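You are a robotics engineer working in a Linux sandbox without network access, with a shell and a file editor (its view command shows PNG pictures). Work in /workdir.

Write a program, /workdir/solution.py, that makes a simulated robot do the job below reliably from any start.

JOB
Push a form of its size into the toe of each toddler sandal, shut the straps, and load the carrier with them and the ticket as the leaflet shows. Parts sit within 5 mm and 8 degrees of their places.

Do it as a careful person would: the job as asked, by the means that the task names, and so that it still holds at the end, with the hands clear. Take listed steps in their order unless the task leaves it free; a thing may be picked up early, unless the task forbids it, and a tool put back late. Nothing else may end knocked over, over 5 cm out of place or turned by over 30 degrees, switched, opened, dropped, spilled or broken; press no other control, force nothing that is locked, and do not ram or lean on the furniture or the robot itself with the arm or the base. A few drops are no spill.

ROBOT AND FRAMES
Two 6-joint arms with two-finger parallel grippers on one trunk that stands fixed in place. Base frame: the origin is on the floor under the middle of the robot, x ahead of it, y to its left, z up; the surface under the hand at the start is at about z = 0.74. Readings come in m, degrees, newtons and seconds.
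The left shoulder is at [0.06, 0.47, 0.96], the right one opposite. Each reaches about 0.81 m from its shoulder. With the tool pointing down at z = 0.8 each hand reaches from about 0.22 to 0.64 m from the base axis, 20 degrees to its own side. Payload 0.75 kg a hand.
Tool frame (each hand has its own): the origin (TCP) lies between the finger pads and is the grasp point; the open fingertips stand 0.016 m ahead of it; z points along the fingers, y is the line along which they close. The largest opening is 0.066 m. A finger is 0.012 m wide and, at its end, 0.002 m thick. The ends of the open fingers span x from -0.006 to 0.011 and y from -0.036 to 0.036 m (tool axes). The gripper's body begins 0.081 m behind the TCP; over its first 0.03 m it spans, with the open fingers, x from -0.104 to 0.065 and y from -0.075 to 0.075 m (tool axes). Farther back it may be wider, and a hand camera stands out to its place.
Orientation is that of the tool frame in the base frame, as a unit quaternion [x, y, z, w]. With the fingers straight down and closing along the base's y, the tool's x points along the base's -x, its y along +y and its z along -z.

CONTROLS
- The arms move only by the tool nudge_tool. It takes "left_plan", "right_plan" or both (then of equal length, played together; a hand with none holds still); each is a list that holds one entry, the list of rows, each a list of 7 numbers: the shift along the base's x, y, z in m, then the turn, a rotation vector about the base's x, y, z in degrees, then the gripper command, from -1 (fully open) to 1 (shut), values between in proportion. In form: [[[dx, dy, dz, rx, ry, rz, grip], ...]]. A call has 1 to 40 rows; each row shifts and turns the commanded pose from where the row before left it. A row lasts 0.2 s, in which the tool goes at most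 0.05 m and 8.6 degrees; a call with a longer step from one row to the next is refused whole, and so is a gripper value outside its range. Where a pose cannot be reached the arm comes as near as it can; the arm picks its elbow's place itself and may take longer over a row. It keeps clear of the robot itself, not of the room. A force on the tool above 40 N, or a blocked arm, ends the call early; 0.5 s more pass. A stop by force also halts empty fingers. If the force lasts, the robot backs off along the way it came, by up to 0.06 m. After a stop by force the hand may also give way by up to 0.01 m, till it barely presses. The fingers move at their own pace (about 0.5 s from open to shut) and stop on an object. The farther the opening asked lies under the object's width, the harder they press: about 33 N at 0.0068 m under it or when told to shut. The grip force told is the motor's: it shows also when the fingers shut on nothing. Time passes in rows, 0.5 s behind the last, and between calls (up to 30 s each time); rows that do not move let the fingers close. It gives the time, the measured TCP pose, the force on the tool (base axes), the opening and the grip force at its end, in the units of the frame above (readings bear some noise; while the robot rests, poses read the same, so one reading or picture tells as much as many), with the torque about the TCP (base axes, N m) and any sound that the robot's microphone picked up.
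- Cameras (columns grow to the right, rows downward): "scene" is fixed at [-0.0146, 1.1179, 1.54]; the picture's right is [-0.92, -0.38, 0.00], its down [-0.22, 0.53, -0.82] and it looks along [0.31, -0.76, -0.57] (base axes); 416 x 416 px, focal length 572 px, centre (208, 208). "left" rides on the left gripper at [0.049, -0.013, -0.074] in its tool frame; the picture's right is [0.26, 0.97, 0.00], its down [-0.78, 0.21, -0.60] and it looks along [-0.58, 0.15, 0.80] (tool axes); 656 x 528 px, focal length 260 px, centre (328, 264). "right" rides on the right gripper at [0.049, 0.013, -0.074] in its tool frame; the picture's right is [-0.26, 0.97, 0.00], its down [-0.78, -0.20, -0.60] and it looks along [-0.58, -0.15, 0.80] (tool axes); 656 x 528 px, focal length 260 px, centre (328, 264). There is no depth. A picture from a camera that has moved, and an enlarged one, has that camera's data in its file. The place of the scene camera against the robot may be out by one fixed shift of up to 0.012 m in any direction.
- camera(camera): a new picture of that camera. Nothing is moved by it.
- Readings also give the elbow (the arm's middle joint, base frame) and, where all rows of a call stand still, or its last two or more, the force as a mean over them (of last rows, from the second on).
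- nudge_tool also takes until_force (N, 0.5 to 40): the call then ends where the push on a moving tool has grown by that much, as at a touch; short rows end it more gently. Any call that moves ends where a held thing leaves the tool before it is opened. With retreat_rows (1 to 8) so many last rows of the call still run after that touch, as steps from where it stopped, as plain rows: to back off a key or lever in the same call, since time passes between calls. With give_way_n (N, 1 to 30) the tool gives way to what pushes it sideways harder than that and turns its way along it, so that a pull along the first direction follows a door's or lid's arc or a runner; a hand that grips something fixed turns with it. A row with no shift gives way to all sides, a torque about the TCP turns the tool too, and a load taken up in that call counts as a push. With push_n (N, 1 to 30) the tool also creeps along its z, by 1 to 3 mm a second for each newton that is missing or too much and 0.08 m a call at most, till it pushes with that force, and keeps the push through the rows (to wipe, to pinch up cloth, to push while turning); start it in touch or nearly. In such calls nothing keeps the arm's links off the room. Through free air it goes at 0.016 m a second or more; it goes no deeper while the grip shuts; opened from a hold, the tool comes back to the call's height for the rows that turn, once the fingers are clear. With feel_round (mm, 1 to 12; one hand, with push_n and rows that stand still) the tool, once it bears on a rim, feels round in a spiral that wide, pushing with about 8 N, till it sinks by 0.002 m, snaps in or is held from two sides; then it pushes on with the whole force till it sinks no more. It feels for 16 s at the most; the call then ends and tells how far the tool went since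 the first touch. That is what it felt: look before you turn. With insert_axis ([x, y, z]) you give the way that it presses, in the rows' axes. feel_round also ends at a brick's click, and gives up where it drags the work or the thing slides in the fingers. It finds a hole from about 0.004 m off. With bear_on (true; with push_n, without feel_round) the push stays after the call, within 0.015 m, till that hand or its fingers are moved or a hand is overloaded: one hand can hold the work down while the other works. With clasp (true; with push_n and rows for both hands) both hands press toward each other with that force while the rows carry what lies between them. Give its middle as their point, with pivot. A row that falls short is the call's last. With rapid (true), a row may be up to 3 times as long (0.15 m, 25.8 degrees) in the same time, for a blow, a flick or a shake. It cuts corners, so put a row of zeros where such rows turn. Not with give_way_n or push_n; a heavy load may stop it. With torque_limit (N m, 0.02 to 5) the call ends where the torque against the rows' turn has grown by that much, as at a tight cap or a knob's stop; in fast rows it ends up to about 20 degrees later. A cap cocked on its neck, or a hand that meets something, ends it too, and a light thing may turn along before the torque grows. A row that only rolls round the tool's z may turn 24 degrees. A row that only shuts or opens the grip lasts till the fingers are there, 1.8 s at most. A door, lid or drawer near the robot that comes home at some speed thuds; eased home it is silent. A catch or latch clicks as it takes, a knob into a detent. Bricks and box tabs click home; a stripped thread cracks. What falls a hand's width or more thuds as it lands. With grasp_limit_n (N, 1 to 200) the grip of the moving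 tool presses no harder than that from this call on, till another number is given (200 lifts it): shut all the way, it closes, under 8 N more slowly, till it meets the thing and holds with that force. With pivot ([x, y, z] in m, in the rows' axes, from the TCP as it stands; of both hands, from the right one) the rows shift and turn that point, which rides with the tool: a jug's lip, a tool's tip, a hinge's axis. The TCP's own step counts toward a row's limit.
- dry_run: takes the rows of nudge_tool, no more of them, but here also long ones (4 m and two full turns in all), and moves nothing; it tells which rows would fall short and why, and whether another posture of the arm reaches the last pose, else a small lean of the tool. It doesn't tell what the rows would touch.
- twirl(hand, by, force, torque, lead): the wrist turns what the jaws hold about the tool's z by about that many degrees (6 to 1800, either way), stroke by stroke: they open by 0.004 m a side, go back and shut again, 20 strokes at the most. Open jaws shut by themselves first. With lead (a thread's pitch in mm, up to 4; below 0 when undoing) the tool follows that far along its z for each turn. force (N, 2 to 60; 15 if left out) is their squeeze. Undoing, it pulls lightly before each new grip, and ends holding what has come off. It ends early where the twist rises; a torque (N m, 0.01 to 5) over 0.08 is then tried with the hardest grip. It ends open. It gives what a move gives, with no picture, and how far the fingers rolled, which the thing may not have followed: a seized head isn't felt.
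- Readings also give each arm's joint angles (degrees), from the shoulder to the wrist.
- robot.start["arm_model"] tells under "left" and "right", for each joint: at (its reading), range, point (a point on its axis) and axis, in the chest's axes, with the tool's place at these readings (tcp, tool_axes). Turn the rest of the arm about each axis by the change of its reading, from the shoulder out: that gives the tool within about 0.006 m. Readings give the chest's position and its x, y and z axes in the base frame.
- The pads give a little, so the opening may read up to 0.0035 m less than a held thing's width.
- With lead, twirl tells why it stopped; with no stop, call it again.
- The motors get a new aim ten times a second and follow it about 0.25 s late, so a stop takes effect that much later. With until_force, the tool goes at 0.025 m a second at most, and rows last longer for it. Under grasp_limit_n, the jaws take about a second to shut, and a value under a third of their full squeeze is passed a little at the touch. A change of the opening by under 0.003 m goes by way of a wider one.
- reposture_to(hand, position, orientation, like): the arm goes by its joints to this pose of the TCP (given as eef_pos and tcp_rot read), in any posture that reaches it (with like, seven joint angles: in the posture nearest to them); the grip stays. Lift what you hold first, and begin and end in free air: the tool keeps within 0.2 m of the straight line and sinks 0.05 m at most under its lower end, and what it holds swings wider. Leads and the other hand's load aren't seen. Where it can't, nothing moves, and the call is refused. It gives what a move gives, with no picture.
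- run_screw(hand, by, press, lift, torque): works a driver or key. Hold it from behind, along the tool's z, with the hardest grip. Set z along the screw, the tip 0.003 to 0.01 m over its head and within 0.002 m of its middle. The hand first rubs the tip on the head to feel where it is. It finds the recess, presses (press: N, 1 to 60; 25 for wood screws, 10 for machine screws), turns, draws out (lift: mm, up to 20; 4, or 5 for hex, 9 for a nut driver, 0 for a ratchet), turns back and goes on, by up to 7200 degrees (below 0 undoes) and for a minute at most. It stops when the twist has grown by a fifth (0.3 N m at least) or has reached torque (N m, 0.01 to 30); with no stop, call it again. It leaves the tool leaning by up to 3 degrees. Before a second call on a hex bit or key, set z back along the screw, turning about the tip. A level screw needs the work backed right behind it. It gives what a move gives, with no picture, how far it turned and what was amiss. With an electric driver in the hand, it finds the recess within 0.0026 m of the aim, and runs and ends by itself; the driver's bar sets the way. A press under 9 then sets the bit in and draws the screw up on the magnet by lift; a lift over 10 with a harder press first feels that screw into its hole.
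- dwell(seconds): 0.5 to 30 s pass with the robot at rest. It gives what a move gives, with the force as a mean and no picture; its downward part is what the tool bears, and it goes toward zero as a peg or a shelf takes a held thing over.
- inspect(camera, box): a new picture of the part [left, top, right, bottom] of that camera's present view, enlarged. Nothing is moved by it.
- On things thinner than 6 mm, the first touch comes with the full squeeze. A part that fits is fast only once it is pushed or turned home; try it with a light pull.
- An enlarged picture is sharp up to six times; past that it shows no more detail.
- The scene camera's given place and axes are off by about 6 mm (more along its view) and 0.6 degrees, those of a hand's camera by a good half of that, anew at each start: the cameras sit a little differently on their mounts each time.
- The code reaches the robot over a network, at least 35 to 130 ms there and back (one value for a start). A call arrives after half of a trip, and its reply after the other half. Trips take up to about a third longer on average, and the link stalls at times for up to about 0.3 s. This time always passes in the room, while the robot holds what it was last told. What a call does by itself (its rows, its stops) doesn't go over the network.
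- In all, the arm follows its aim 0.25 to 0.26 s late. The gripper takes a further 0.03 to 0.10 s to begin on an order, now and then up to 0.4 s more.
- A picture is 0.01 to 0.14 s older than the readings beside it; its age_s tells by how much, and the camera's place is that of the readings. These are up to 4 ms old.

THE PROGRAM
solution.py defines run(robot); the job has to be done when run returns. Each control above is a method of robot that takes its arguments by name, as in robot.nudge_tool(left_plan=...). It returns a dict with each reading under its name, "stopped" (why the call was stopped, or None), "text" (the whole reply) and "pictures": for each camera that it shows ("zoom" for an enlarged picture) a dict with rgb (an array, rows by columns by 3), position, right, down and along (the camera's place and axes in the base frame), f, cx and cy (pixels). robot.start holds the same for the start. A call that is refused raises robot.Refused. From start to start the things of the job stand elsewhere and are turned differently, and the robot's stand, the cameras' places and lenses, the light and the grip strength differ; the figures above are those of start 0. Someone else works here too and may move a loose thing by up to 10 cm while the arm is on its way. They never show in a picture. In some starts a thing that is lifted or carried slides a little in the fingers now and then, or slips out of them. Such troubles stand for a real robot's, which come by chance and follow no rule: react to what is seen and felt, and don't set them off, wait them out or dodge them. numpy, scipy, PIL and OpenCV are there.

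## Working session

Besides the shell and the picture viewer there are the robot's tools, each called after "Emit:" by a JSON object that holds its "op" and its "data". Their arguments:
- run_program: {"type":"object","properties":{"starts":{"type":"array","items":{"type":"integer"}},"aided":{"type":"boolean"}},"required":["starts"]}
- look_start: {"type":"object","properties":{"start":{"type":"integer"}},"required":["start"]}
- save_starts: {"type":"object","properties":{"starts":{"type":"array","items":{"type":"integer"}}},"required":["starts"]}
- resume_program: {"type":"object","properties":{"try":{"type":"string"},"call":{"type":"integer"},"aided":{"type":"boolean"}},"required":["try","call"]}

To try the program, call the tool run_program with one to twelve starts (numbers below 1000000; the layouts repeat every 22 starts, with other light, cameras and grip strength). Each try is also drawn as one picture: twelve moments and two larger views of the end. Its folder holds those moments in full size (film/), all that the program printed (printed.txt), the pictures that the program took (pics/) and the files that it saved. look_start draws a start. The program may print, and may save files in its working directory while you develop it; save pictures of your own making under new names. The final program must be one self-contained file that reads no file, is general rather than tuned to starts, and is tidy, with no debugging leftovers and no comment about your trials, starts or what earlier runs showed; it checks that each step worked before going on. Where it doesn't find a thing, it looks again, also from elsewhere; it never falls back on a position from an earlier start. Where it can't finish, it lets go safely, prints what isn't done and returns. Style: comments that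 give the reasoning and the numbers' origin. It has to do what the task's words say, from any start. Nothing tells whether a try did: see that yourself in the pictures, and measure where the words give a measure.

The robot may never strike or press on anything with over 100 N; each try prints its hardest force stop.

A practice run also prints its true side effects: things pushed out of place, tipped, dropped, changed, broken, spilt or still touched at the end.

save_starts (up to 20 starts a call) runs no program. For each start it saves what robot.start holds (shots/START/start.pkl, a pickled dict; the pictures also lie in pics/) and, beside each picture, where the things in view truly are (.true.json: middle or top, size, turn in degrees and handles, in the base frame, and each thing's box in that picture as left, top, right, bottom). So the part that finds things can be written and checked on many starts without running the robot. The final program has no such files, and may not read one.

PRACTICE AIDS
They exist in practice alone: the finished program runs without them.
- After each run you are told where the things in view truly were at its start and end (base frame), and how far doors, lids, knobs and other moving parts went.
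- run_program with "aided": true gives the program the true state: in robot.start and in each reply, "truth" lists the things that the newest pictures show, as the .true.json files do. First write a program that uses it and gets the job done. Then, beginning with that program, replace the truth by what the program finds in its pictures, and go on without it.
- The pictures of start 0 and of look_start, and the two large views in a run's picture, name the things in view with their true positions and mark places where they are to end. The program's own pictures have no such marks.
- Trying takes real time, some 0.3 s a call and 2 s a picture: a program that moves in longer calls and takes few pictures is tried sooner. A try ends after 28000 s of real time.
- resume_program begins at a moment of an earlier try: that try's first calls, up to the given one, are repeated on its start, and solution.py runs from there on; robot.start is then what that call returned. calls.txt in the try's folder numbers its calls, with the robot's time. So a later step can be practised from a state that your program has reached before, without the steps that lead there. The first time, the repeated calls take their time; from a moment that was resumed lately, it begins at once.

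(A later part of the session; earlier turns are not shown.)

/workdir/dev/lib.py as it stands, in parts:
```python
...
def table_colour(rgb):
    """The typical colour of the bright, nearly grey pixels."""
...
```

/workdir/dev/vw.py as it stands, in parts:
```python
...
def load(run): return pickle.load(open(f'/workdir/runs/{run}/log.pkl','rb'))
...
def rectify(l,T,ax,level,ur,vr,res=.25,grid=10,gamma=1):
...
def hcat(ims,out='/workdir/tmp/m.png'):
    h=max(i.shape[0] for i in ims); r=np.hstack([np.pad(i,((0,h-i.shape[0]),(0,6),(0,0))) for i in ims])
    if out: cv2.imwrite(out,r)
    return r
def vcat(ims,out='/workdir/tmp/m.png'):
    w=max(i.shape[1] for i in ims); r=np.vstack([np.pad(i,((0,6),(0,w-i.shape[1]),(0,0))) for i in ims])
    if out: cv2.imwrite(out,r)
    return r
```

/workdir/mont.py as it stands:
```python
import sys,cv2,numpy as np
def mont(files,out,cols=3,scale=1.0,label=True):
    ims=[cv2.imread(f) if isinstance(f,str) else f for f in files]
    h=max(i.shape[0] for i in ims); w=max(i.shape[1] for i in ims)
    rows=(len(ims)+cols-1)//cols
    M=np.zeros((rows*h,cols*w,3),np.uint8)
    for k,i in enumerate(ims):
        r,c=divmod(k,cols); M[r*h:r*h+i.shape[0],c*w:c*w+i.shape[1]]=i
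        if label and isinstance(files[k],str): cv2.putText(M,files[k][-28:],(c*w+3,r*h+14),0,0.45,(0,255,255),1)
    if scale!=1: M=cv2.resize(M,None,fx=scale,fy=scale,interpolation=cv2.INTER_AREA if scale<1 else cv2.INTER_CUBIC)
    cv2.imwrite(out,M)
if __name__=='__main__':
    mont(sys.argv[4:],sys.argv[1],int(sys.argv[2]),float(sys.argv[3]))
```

View /workdir/tmp/m.png

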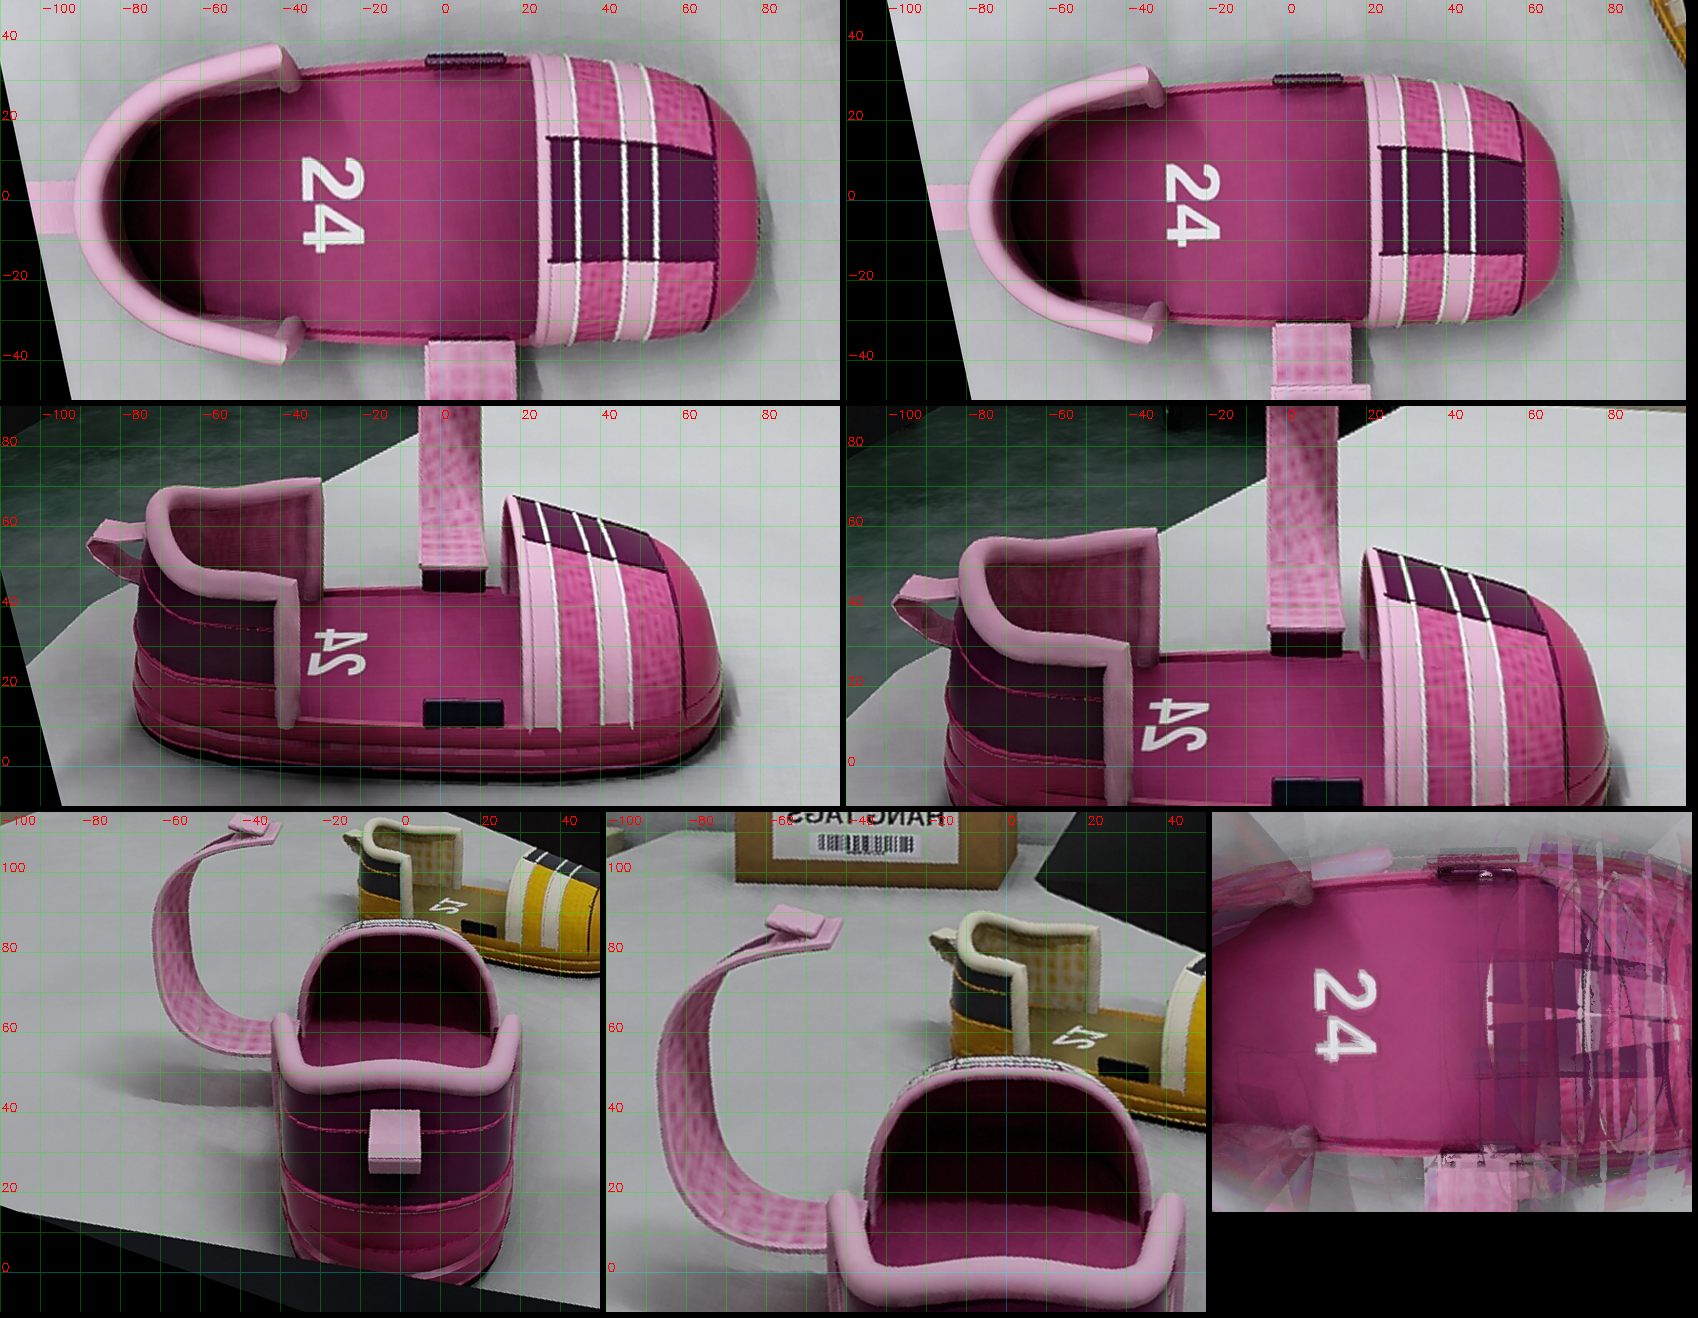

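```bash
cd /workdir; python3 - <<'E'
import sys; sys.path.insert(0,'dev')
from vw import *
d=load('011_start8'); L=d['log']; G={l['tag']:l for l in L}
for a in ('left','right'):
    print(a,[tuple(int(v) for v in table_colour(l['pic']['rgb'].astype(np.float32))) for l in L if l['arm']==a][::3])
C=d['car'][0]
def med(ls,T,z,ur,vr,res,grid=10):
    A=np.array([rectify(l,T,(0,1),z,ur,vr,res=res,grid=0) for l in ls]).astype(float); A[A.max(-1)<35]=np.nan
    return np.nan_to_num(np.nanmedian(A,0)).astype(np.uint8)
cal=[l for l in L if l['tag']=='cal']
r1=hcat([rectify(G['holder 180 80'],C,(1,0),29,(-155,-70),(65,115),res=.15,grid=5),rectify(G['holder 180 30'],C,(1,2),81,(-155,-70),(-5,45),res=.15,grid=5),rectify(G['holder 270 35'],C,(0,2),-143,(65,115),(-5,60),res=.15,grid=5)],None)
r2=hcat([rectify(G['pocket 180 80'],C,(0,1),10,(-110,110),(-215,-5),res=.3),rectify(G['pocket 270 35'],C,(0,2),-210,(-110,110),(-10,70),res=.25)],None)
vcat([r1,r2])
for z in (2,3,4,5,6):
    A=np.array([rectify(l,C,(0,1),z,(-50,-10),(-190,190),res=.5,grid=0).mean(-1) for l in cal]); A[A<35]=np.nan
    print(z,np.nanmean(np.nanmedian(abs(A-np.nanmedian(A,0)),0)))
E
```

```text
left [(220, 214, 214), (208, 201, 201), (181, 176, 176), (197, 192, 192), (192, 186, 186), (204, 199, 199), (189, 184, 185), (213, 207, 208), (184, 177, 174), (161, 155, 154)]
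right [(194, 194, 197), (188, 190, 194), (188, 189, 193), (197, 198, 201), (188, 189, 194), (176, 175, 176), (192, 193, 197), (195, 198, 201), (172, 174, 178), (187, 189, 191), (160, 162, 164), (170, 172, 175), (176, 178, 181)]
2 13.562637061403507
3 13.598182565789473
4 13.640904605263158
5 13.677730263157894
6 13.6934375
```

View /workdir/tmp/m.png

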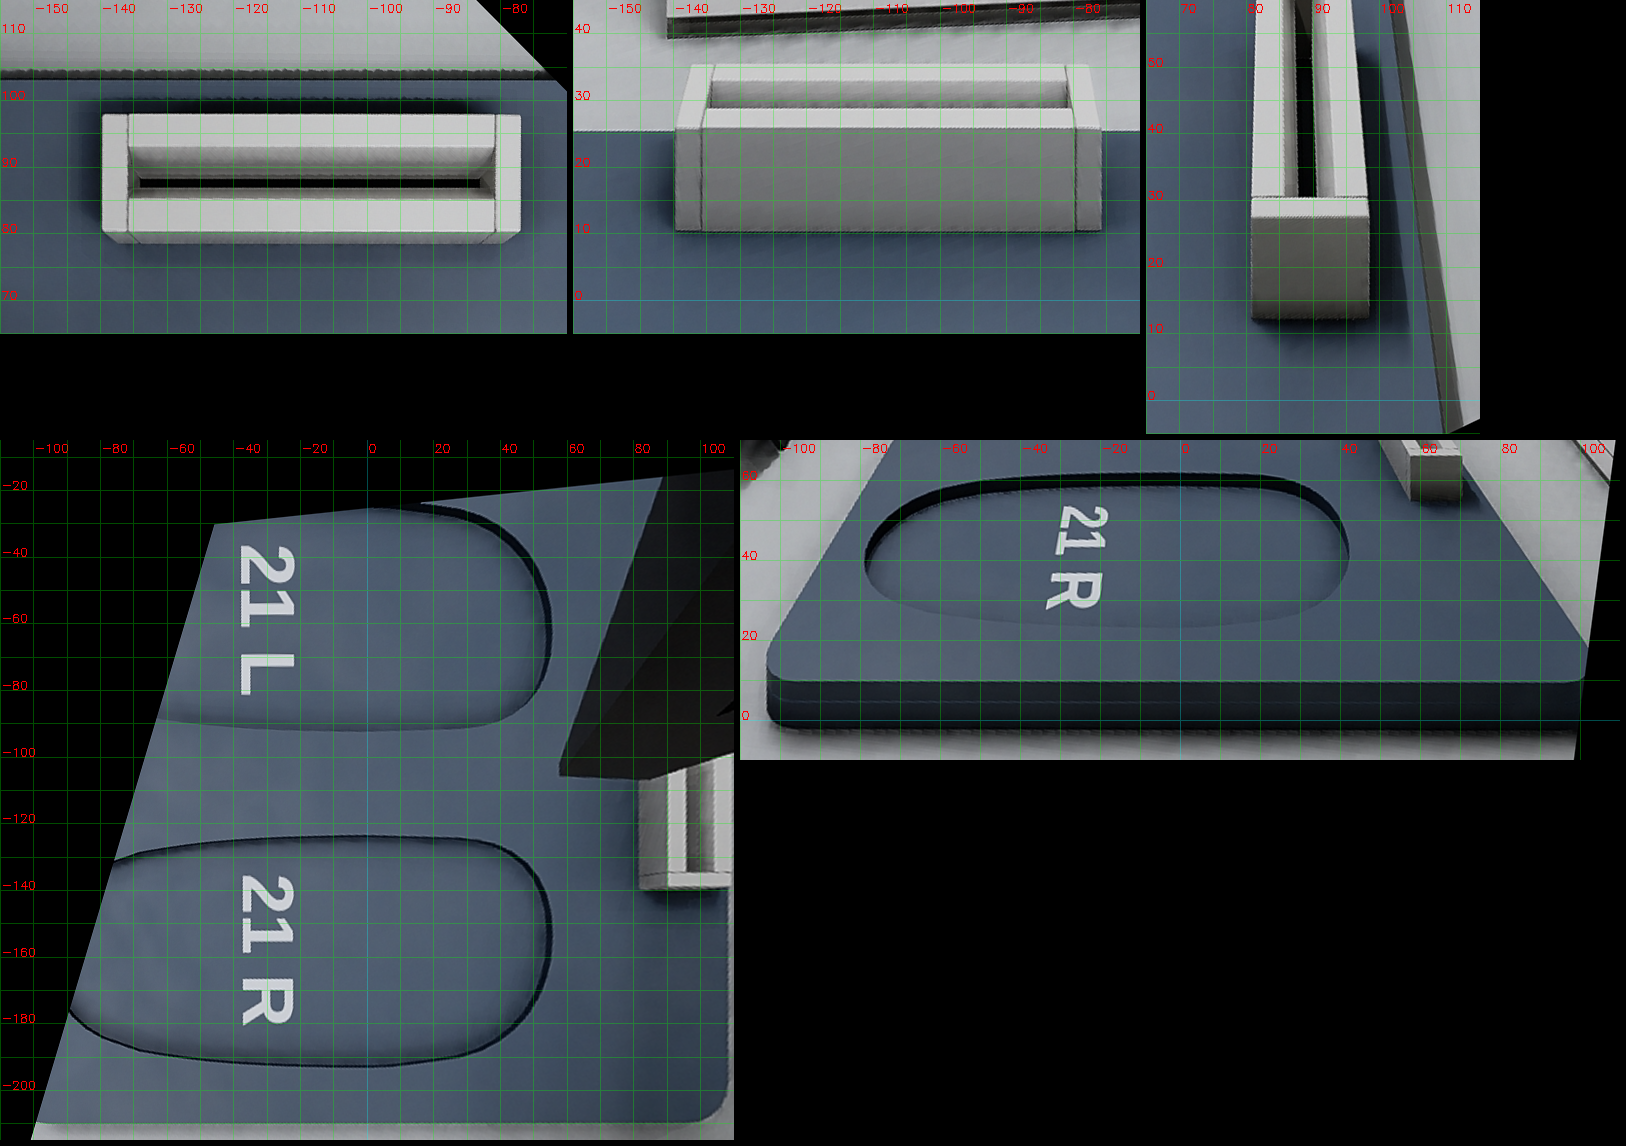

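```bash
cd /workdir && ls && ls src dev runs && cat mk.sh && cat src/p1_geometry.py src/p2_arm.py
```

```text
__pycache__
chk.py
dev
mk.sh
mont.py
pics
runs
shots
solution.py
src
start0
tab.py
tmp
dev:
ba.py
base0.py
devlib.py
e1.py
e2.py
e3.py
e4.py
errm.py
fr.py
fr2.py
lib.py
vw.py

runs:
002_start1
004_start0
005_start0
006_start8
007_start1
007_start8
008_start8
009_start8
010_start8
011_start8

src:
p1_geometry.py
p2_arm.py
p3_view.py
#!/bin/bash
cd /workdir; cat src/p*.py dev/devlib.py dev/$1.py > solution.py; cat src/p*.py dev/devlib.py > dev/lib.py; python3 -m py_compile solution.py
import itertools

import cv2
import numpy as np
from scipy.optimize import least_squares
from scipy.spatial.transform import Rotation

DEG = np.pi / 180
MM = 0.001
TABLE = 0.74


class Failed(Exception):
    """A step did not work out; the message says which."""


# ---------------------------------------------------------------- geometry

def rot(axis, angle):
    """Rotation about the x (0), y (1) or z (2) axis."""
    c, s = np.cos(angle), np.sin(angle)
    i, j = (axis + 1) % 3, (axis + 2) % 3
    R = np.eye(3)
    R[i, i], R[i, j], R[j, i], R[j, j] = c, -s, s, c
    return R


def exp_rot(vector):
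    return cv2.Rodrigues(np.asarray(vector, float))[0]


def log_rot(R):
    return Rotation.from_matrix(R).as_rotvec()


def frame(position=(0, 0, 0), R=np.eye(3)):
    T = np.eye(4)
    T[:3, :3], T[:3, 3] = R, position
    return T


def small_motion(x):
    """Pose from a shift and a rotation vector."""
    return frame(x[:3], exp_rot(x[3:6]))


def flat(x, y, yaw, z=TABLE):
    """Pose of a thing that stands level."""
    return frame((x, y, z), rot(2, yaw))


def inv(T):
    return frame(-T[:3, 3] @ T[:3, :3], T[:3, :3].T)


def apply(T, points):
    return np.asarray(points) @ T[:3, :3].T + T[:3, 3]


def shifted(T, shift):
    """The pose moved along the base's axes."""
    return frame(shift) @ T


def raised(T, height):
    return shifted(T, (0, 0, height))


def yaw_of(T):
    return np.arctan2(T[1, 0], T[0, 0])


def wrap(angle):
    return (angle + np.pi) % (2 * np.pi) - np.pi


def gap(A, B):
    """Distance and angle between two poses."""
    cosine = (np.sum(A[:3, :3] * B[:3, :3]) - 1) / 2
    return np.linalg.norm(A[:3, 3] - B[:3, 3]), np.arccos(np.clip(cosine, -1, 1))


def between(A, B, share):
    turn = log_rot(B[:3, :3] @ A[:3, :3].T)
    return frame(A[:3, 3] + share * (B[:3, 3] - A[:3, 3]), exp_rot(share * turn) @ A[:3, :3])


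def unit(v):
    return v / np.maximum(np.linalg.norm(v, axis=-1, keepdims=True), 1e-12)


def pointing(heading, lean=0.0, side=0.0):
    """Tool orientation: fingers down, closing across `heading`, which is the way the hand's camera faces.

    The fingertips are then swung by `lean` toward the heading and by `side` to the left of it.
    """
    return rot(2, heading) @ rot(0, side) @ rot(1, np.pi - lean)


def resample(points, step, closed=True):
    """Evenly spaced points along a polyline."""
    line = np.vstack([points, points[:1]]) if closed else np.asarray(points)
    length = np.r_[0, np.cumsum(np.linalg.norm(np.diff(line, axis=0), axis=1))]
    at = np.linspace(0, length[-1], max(int(length[-1] / step), 2) + 1)
    at = at[:-1] if closed else at
    return np.stack([np.interp(at, length, column) for column in line.T], axis=1)


def at_height(points, z):
    return np.c_[points[:, :2], np.broadcast_to(z, len(points))]


# ---------------------------------------------------------------- the arms

# Link sizes, worked out from robot.start["arm_model"]; the upper arm is cranked.
UPPER_ARM, CRANK, FOREARM, HAND = 0.30585, 11.23 * DEG, 0.3, 0.1997
JOINTS = [0, 1, 3, 4, 5, 6]         # the third of the seven readings is a dummy
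# Working range of the joints: some degrees inside their stops, and away from the straight
# elbow and the straight wrist, where small steps of the tool need large ones of the joints.
JOINT_LOW = np.array([-120, -60, 28, -110, 12, -168]) * DEG
JOINT_HIGH = np.array([120, 65, 145, 110, 120, 168]) * DEG
# Expected size of the errors that calibration solves for, in the order of Arm.errors:
# joint zeros, camera shift and turn on its mount, shift and tilt of the arm's foot.
ERROR_SIZES = np.r_[np.array([1.5, 1.5, 1.5, 4, 2, 2]) * DEG, [4 * MM] * 3, [0.4 * DEG] * 3,
                    [5 * MM] * 3, [0.4 * DEG] * 2]
# The joints are soft: they sag under the arm's weight (per N m) and stick inside a band
# (at no load, and per N m). Measured by stepping each joint to and fro in free air.
SAG = np.array([0, 0.17, 0.095, 0.65, 0.35, 0]) * DEG
STICK = np.array([0.15, 0.5, 0.5, 0.13, 0.22, 0.2]) * DEG
STICK_PER_LOAD = np.array([0, 0.085, 0, 0, 0, 0]) * DEG
ROW_SHIFT, ROW_TURN = 0.049, 8.4 * DEG      # just inside what one row may do
FULL_OPENING = 0.066


class Arm:
    """One arm: calibrated kinematics, and moves that make up for sag and friction.

    Poses are true tool poses in the table's frame; joint angles are as the motors read them.
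    """

    def __init__(self, robot, name):
        self.robot, self.name, self.reply = robot, name, robot.start
        self.side = 1 if name == "left" else -1
        model = robot.start["arm_model"][name]
        self.shoulder = np.add(robot.start["chest position"], model["point"][1])
        self.errors = np.zeros(len(ERROR_SIZES))
        self.joints = np.array(model["at"])[JOINTS] * DEG
        self.mount = inv(self.ideal_pose(self.joints)) @ stated_camera_pose(robot.start["pictures"][name])
        self.wanted = self.joints.copy()
        self.command = self.ideal_pose(self.joints - SAG * self.weight_torques(self.joints))
        self.slack = np.zeros(6)            # the side of its friction band that each joint is on, -1 to 1
        self.trim = np.zeros((2, 6))        # learnt remainder of the lag, for each way of turning
        self.grip = -1.0

    # -- kinematics

    def links(self, q):
        """Elbow, wrist and the orientations of shoulder, forearm, wrist and tool."""
        s = -self.side
        turret = rot(2, s * q[0])
        elbow = self.shoulder + UPPER_ARM * turret @ rot(1, q[1] + CRANK)[:, 2]
        forearm = turret @ rot(1, q[1] + q[2]) @ rot(2, s * q[3])
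        tool = forearm @ rot(1, q[4]) @ rot(2, s * q[5])
        return elbow, elbow + FOREARM * forearm[:, 2], turret, forearm, tool

    def ideal_pose(self, q):
        _, wrist, _, _, tool = self.links(q)
        return frame(wrist + HAND * tool[:, 2], tool)

    def ideal_joints(self, T):
        """Inverse of ideal_pose with the elbow up; None when out of reach."""
        s = -self.side
        x, y, z = T[:3, 3] - HAND * T[:3, 2] - self.shoulder
        cosine = (x * x + y * y + z * z - UPPER_ARM ** 2 - FOREARM ** 2) / (2 * UPPER_ARM * FOREARM)
        if abs(cosine) > 1:
            return None
        bend, azimuth = np.arccos(cosine), np.arctan2(y, x)
        upper = np.arctan2(np.hypot(x, y), z) - np.arctan2(FOREARM * np.sin(bend), UPPER_ARM + FOREARM * cosine)
        M = (rot(2, azimuth) @ rot(1, upper + bend)).T @ T[:3, :3]
        return np.array([s * azimuth, upper - CRANK, bend + CRANK, s * np.arctan2(M[1, 2], M[0, 2]),
                         np.arccos(np.clip(M[2, 2], -1, 1)), s * np.arctan2(M[2, 1], -M[2, 0])])

    def foot(self, errors):
        tilt = exp_rot([errors[15], errors[16], 0])
        return frame(self.shoulder + errors[12:15] - tilt @ self.shoulder, tilt)

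    def tool_pose(self, q, errors=None):
        errors = self.errors if errors is None else errors
        return self.foot(errors) @ self.ideal_pose(q + errors[:6])

    def camera_mount(self, errors=None):
        errors = self.errors if errors is None else errors
        return frame(self.mount[:3, 3] + errors[6:9], exp_rot(errors[9:12]) @ self.mount[:3, :3])

    def camera_pose(self, q, errors=None):
        return self.tool_pose(q, errors) @ self.camera_mount(errors)

    def solve(self, T, margin=0.0):
        """Joint readings that put the tool at T, or None if that is outside the working range."""
        q = self.ideal_joints(inv(self.foot(self.errors)) @ T)
        if q is None:
            return None
        q -= self.errors[:6]
        return q if np.all(q > JOINT_LOW + margin) and np.all(q < JOINT_HIGH - margin) else None

    def weight_torques(self, q):
        """Gravity's torque on each joint, from rough link masses (the scale is absorbed in SAG)."""
        elbow, wrist, turret, forearm, tool = self.links(q)
        hand = (0.9, wrist + tool @ (-0.01, 0, 0.09))
        lower = (0.75, elbow + 0.6 * (wrist - elbow))
        upper = (0.8, self.shoulder + 0.7 * (elbow - self.shoulder))

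        def about(axis, point, *loads):
            lever = sum(mass * (centre - point) for mass, centre in loads)
            return 9.81 * (axis[1] * lever[0] - axis[0] * lever[1])

        return np.array([0, about(turret[:, 1], self.shoulder, upper, lower, hand),
                         about(turret[:, 1], elbow, lower, hand), about(-self.side * forearm[:, 2], wrist, hand),
                         about(forearm[:, 1], wrist, hand), 0])

    # -- readings

    @property
    def pose(self):
        return self.tool_pose(self.joints)

    @property
    def goal(self):
        """Where the last move was meant to end."""
        return self.tool_pose(self.wanted)

    @property
    def opening(self):
        return self.reply[self.name + "_opening"]

    def take_reading(self, reply):
        self.reply = reply
        coarse = np.array(reply[self.name + "_joint angles"])[JOINTS] * DEG
        # The position is told more finely than the joint angles, so the angles are worked back from it.
        q = self.ideal_joints(frame(reply[self.name + "_eef_pos"], self.ideal_pose(coarse)[:3, :3]))
        self.joints = q if q is not None and np.abs(q - coarse).max() < 1 * DEG else coarse

    # -- moves

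    def send(self, commands, **options):
        """Play commanded poses, one a row, split where a row would be too long."""
        rows, last = [], self.command
        for T in commands:
            shift, turn = T[:3, 3] - last[:3, 3], log_rot(T[:3, :3] @ last[:3, :3].T)
            parts = int(max(np.linalg.norm(shift) / ROW_SHIFT, np.linalg.norm(turn) / ROW_TURN)) + 1
            rows += [[*(shift / parts).tolist(), *(turn / parts / DEG).tolist(), self.grip]] * parts
            last = T
        self.command = last
        for first in range(0, len(rows), 40):
            reply = self.robot.nudge_tool(**{self.name + "_plan": [rows[first:first + 40]]}, **options)
            self.take_reading(reply)
            if reply["stopped"]:
                self.rebase()
                raise Failed(f"the {self.name} arm was stopped: {reply['stopped']}")

    def rebase(self):
        """After a stop the robot holds the pose that it reads."""
        self.command = self.ideal_pose(self.joints)
        self.wanted, self.slack = self.joints.copy(), np.zeros(6)

    def lead(self, q):
        """The command that brings the joints to q: ahead by the sag and by the friction band."""
        load = self.weight_torques(q)
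        share = (1 + self.slack) / 2
        return self.ideal_pose(q - SAG * load + self.slack * (STICK + STICK_PER_LOAD * np.abs(load))
                               + (1 - share) * self.trim[0] + share * self.trim[1])

    def follow(self, path, free=True, **options):
        """Run through joint angles, one set a row. In free air the lag that is left over is learnt."""
        commands, last = [], self.joints
        for q in path:
            self.slack = np.clip(self.slack + (q - last) / (0.04 * DEG), -1, 1)
            commands.append(self.lead(q))
            last = q
        before, self.wanted = self.joints, last
        self.send(commands + commands[-1:], **options)
        if free:
            miss = np.clip(self.wanted - self.joints, -0.6 * DEG, 0.6 * DEG)
            way = (self.slack > 0).astype(int)
            self.trim[way, np.arange(6)] += 0.7 * miss * (np.abs(self.slack) > 0.9)
            self.trim = np.clip(self.trim, -1.2 * DEG, 1.2 * DEG)

    def settle(self, tolerance, tries=6):
        """Close in on the goal until the tool is within the tolerance."""
        for _ in range(tries):
            distance, angle = gap(self.pose, self.goal)
            if distance < tolerance and angle < 12 * tolerance:
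                break
            self.follow([self.wanted])

    def straight_path(self, poses, step):
        path, last = [], self.goal
        for T in poses:
            distance, angle = gap(last, T)
            count = int(max(distance / step, angle / min(8 * step, 7 * DEG))) + 1
            path += [self.solve(between(last, T, (k + 1) / count), -4 * DEG) for k in range(count)]
            last = T
        if any(q is None for q in path):
            raise Failed(f"the {self.name} arm cannot reach along its way")
        return path

    def move(self, *poses, step=0.02, tolerance=None, free=True):
        """Straight lines through the poses, `step` metres a row."""
        self.follow(self.straight_path(poses, step), free)
        if tolerance:
            self.settle(tolerance)

    def joint_path(self, start, end, step=0.035):
        """Joint angles blended from start to end, easing in and out."""
        swing = np.abs(end - start)
        count = int(max(swing @ (0.6, 0.6, 0.4, 0.15, 0.2, 0) / step, np.linalg.norm(swing[2:]) / (6.5 * DEG))) + 3
        speeds = np.minimum(np.minimum(np.arange(count), np.arange(count)[::-1]) + 1, 3)
        return [start + share * (end - start) for share in np.cumsum(speeds) / speeds.sum()]

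    def set_opening(self, opening, **options):
        self.grip = float(np.clip(1 - 2 * opening / FULL_OPENING, -1, 1))
        self.send([self.command] * 3, **options)
```

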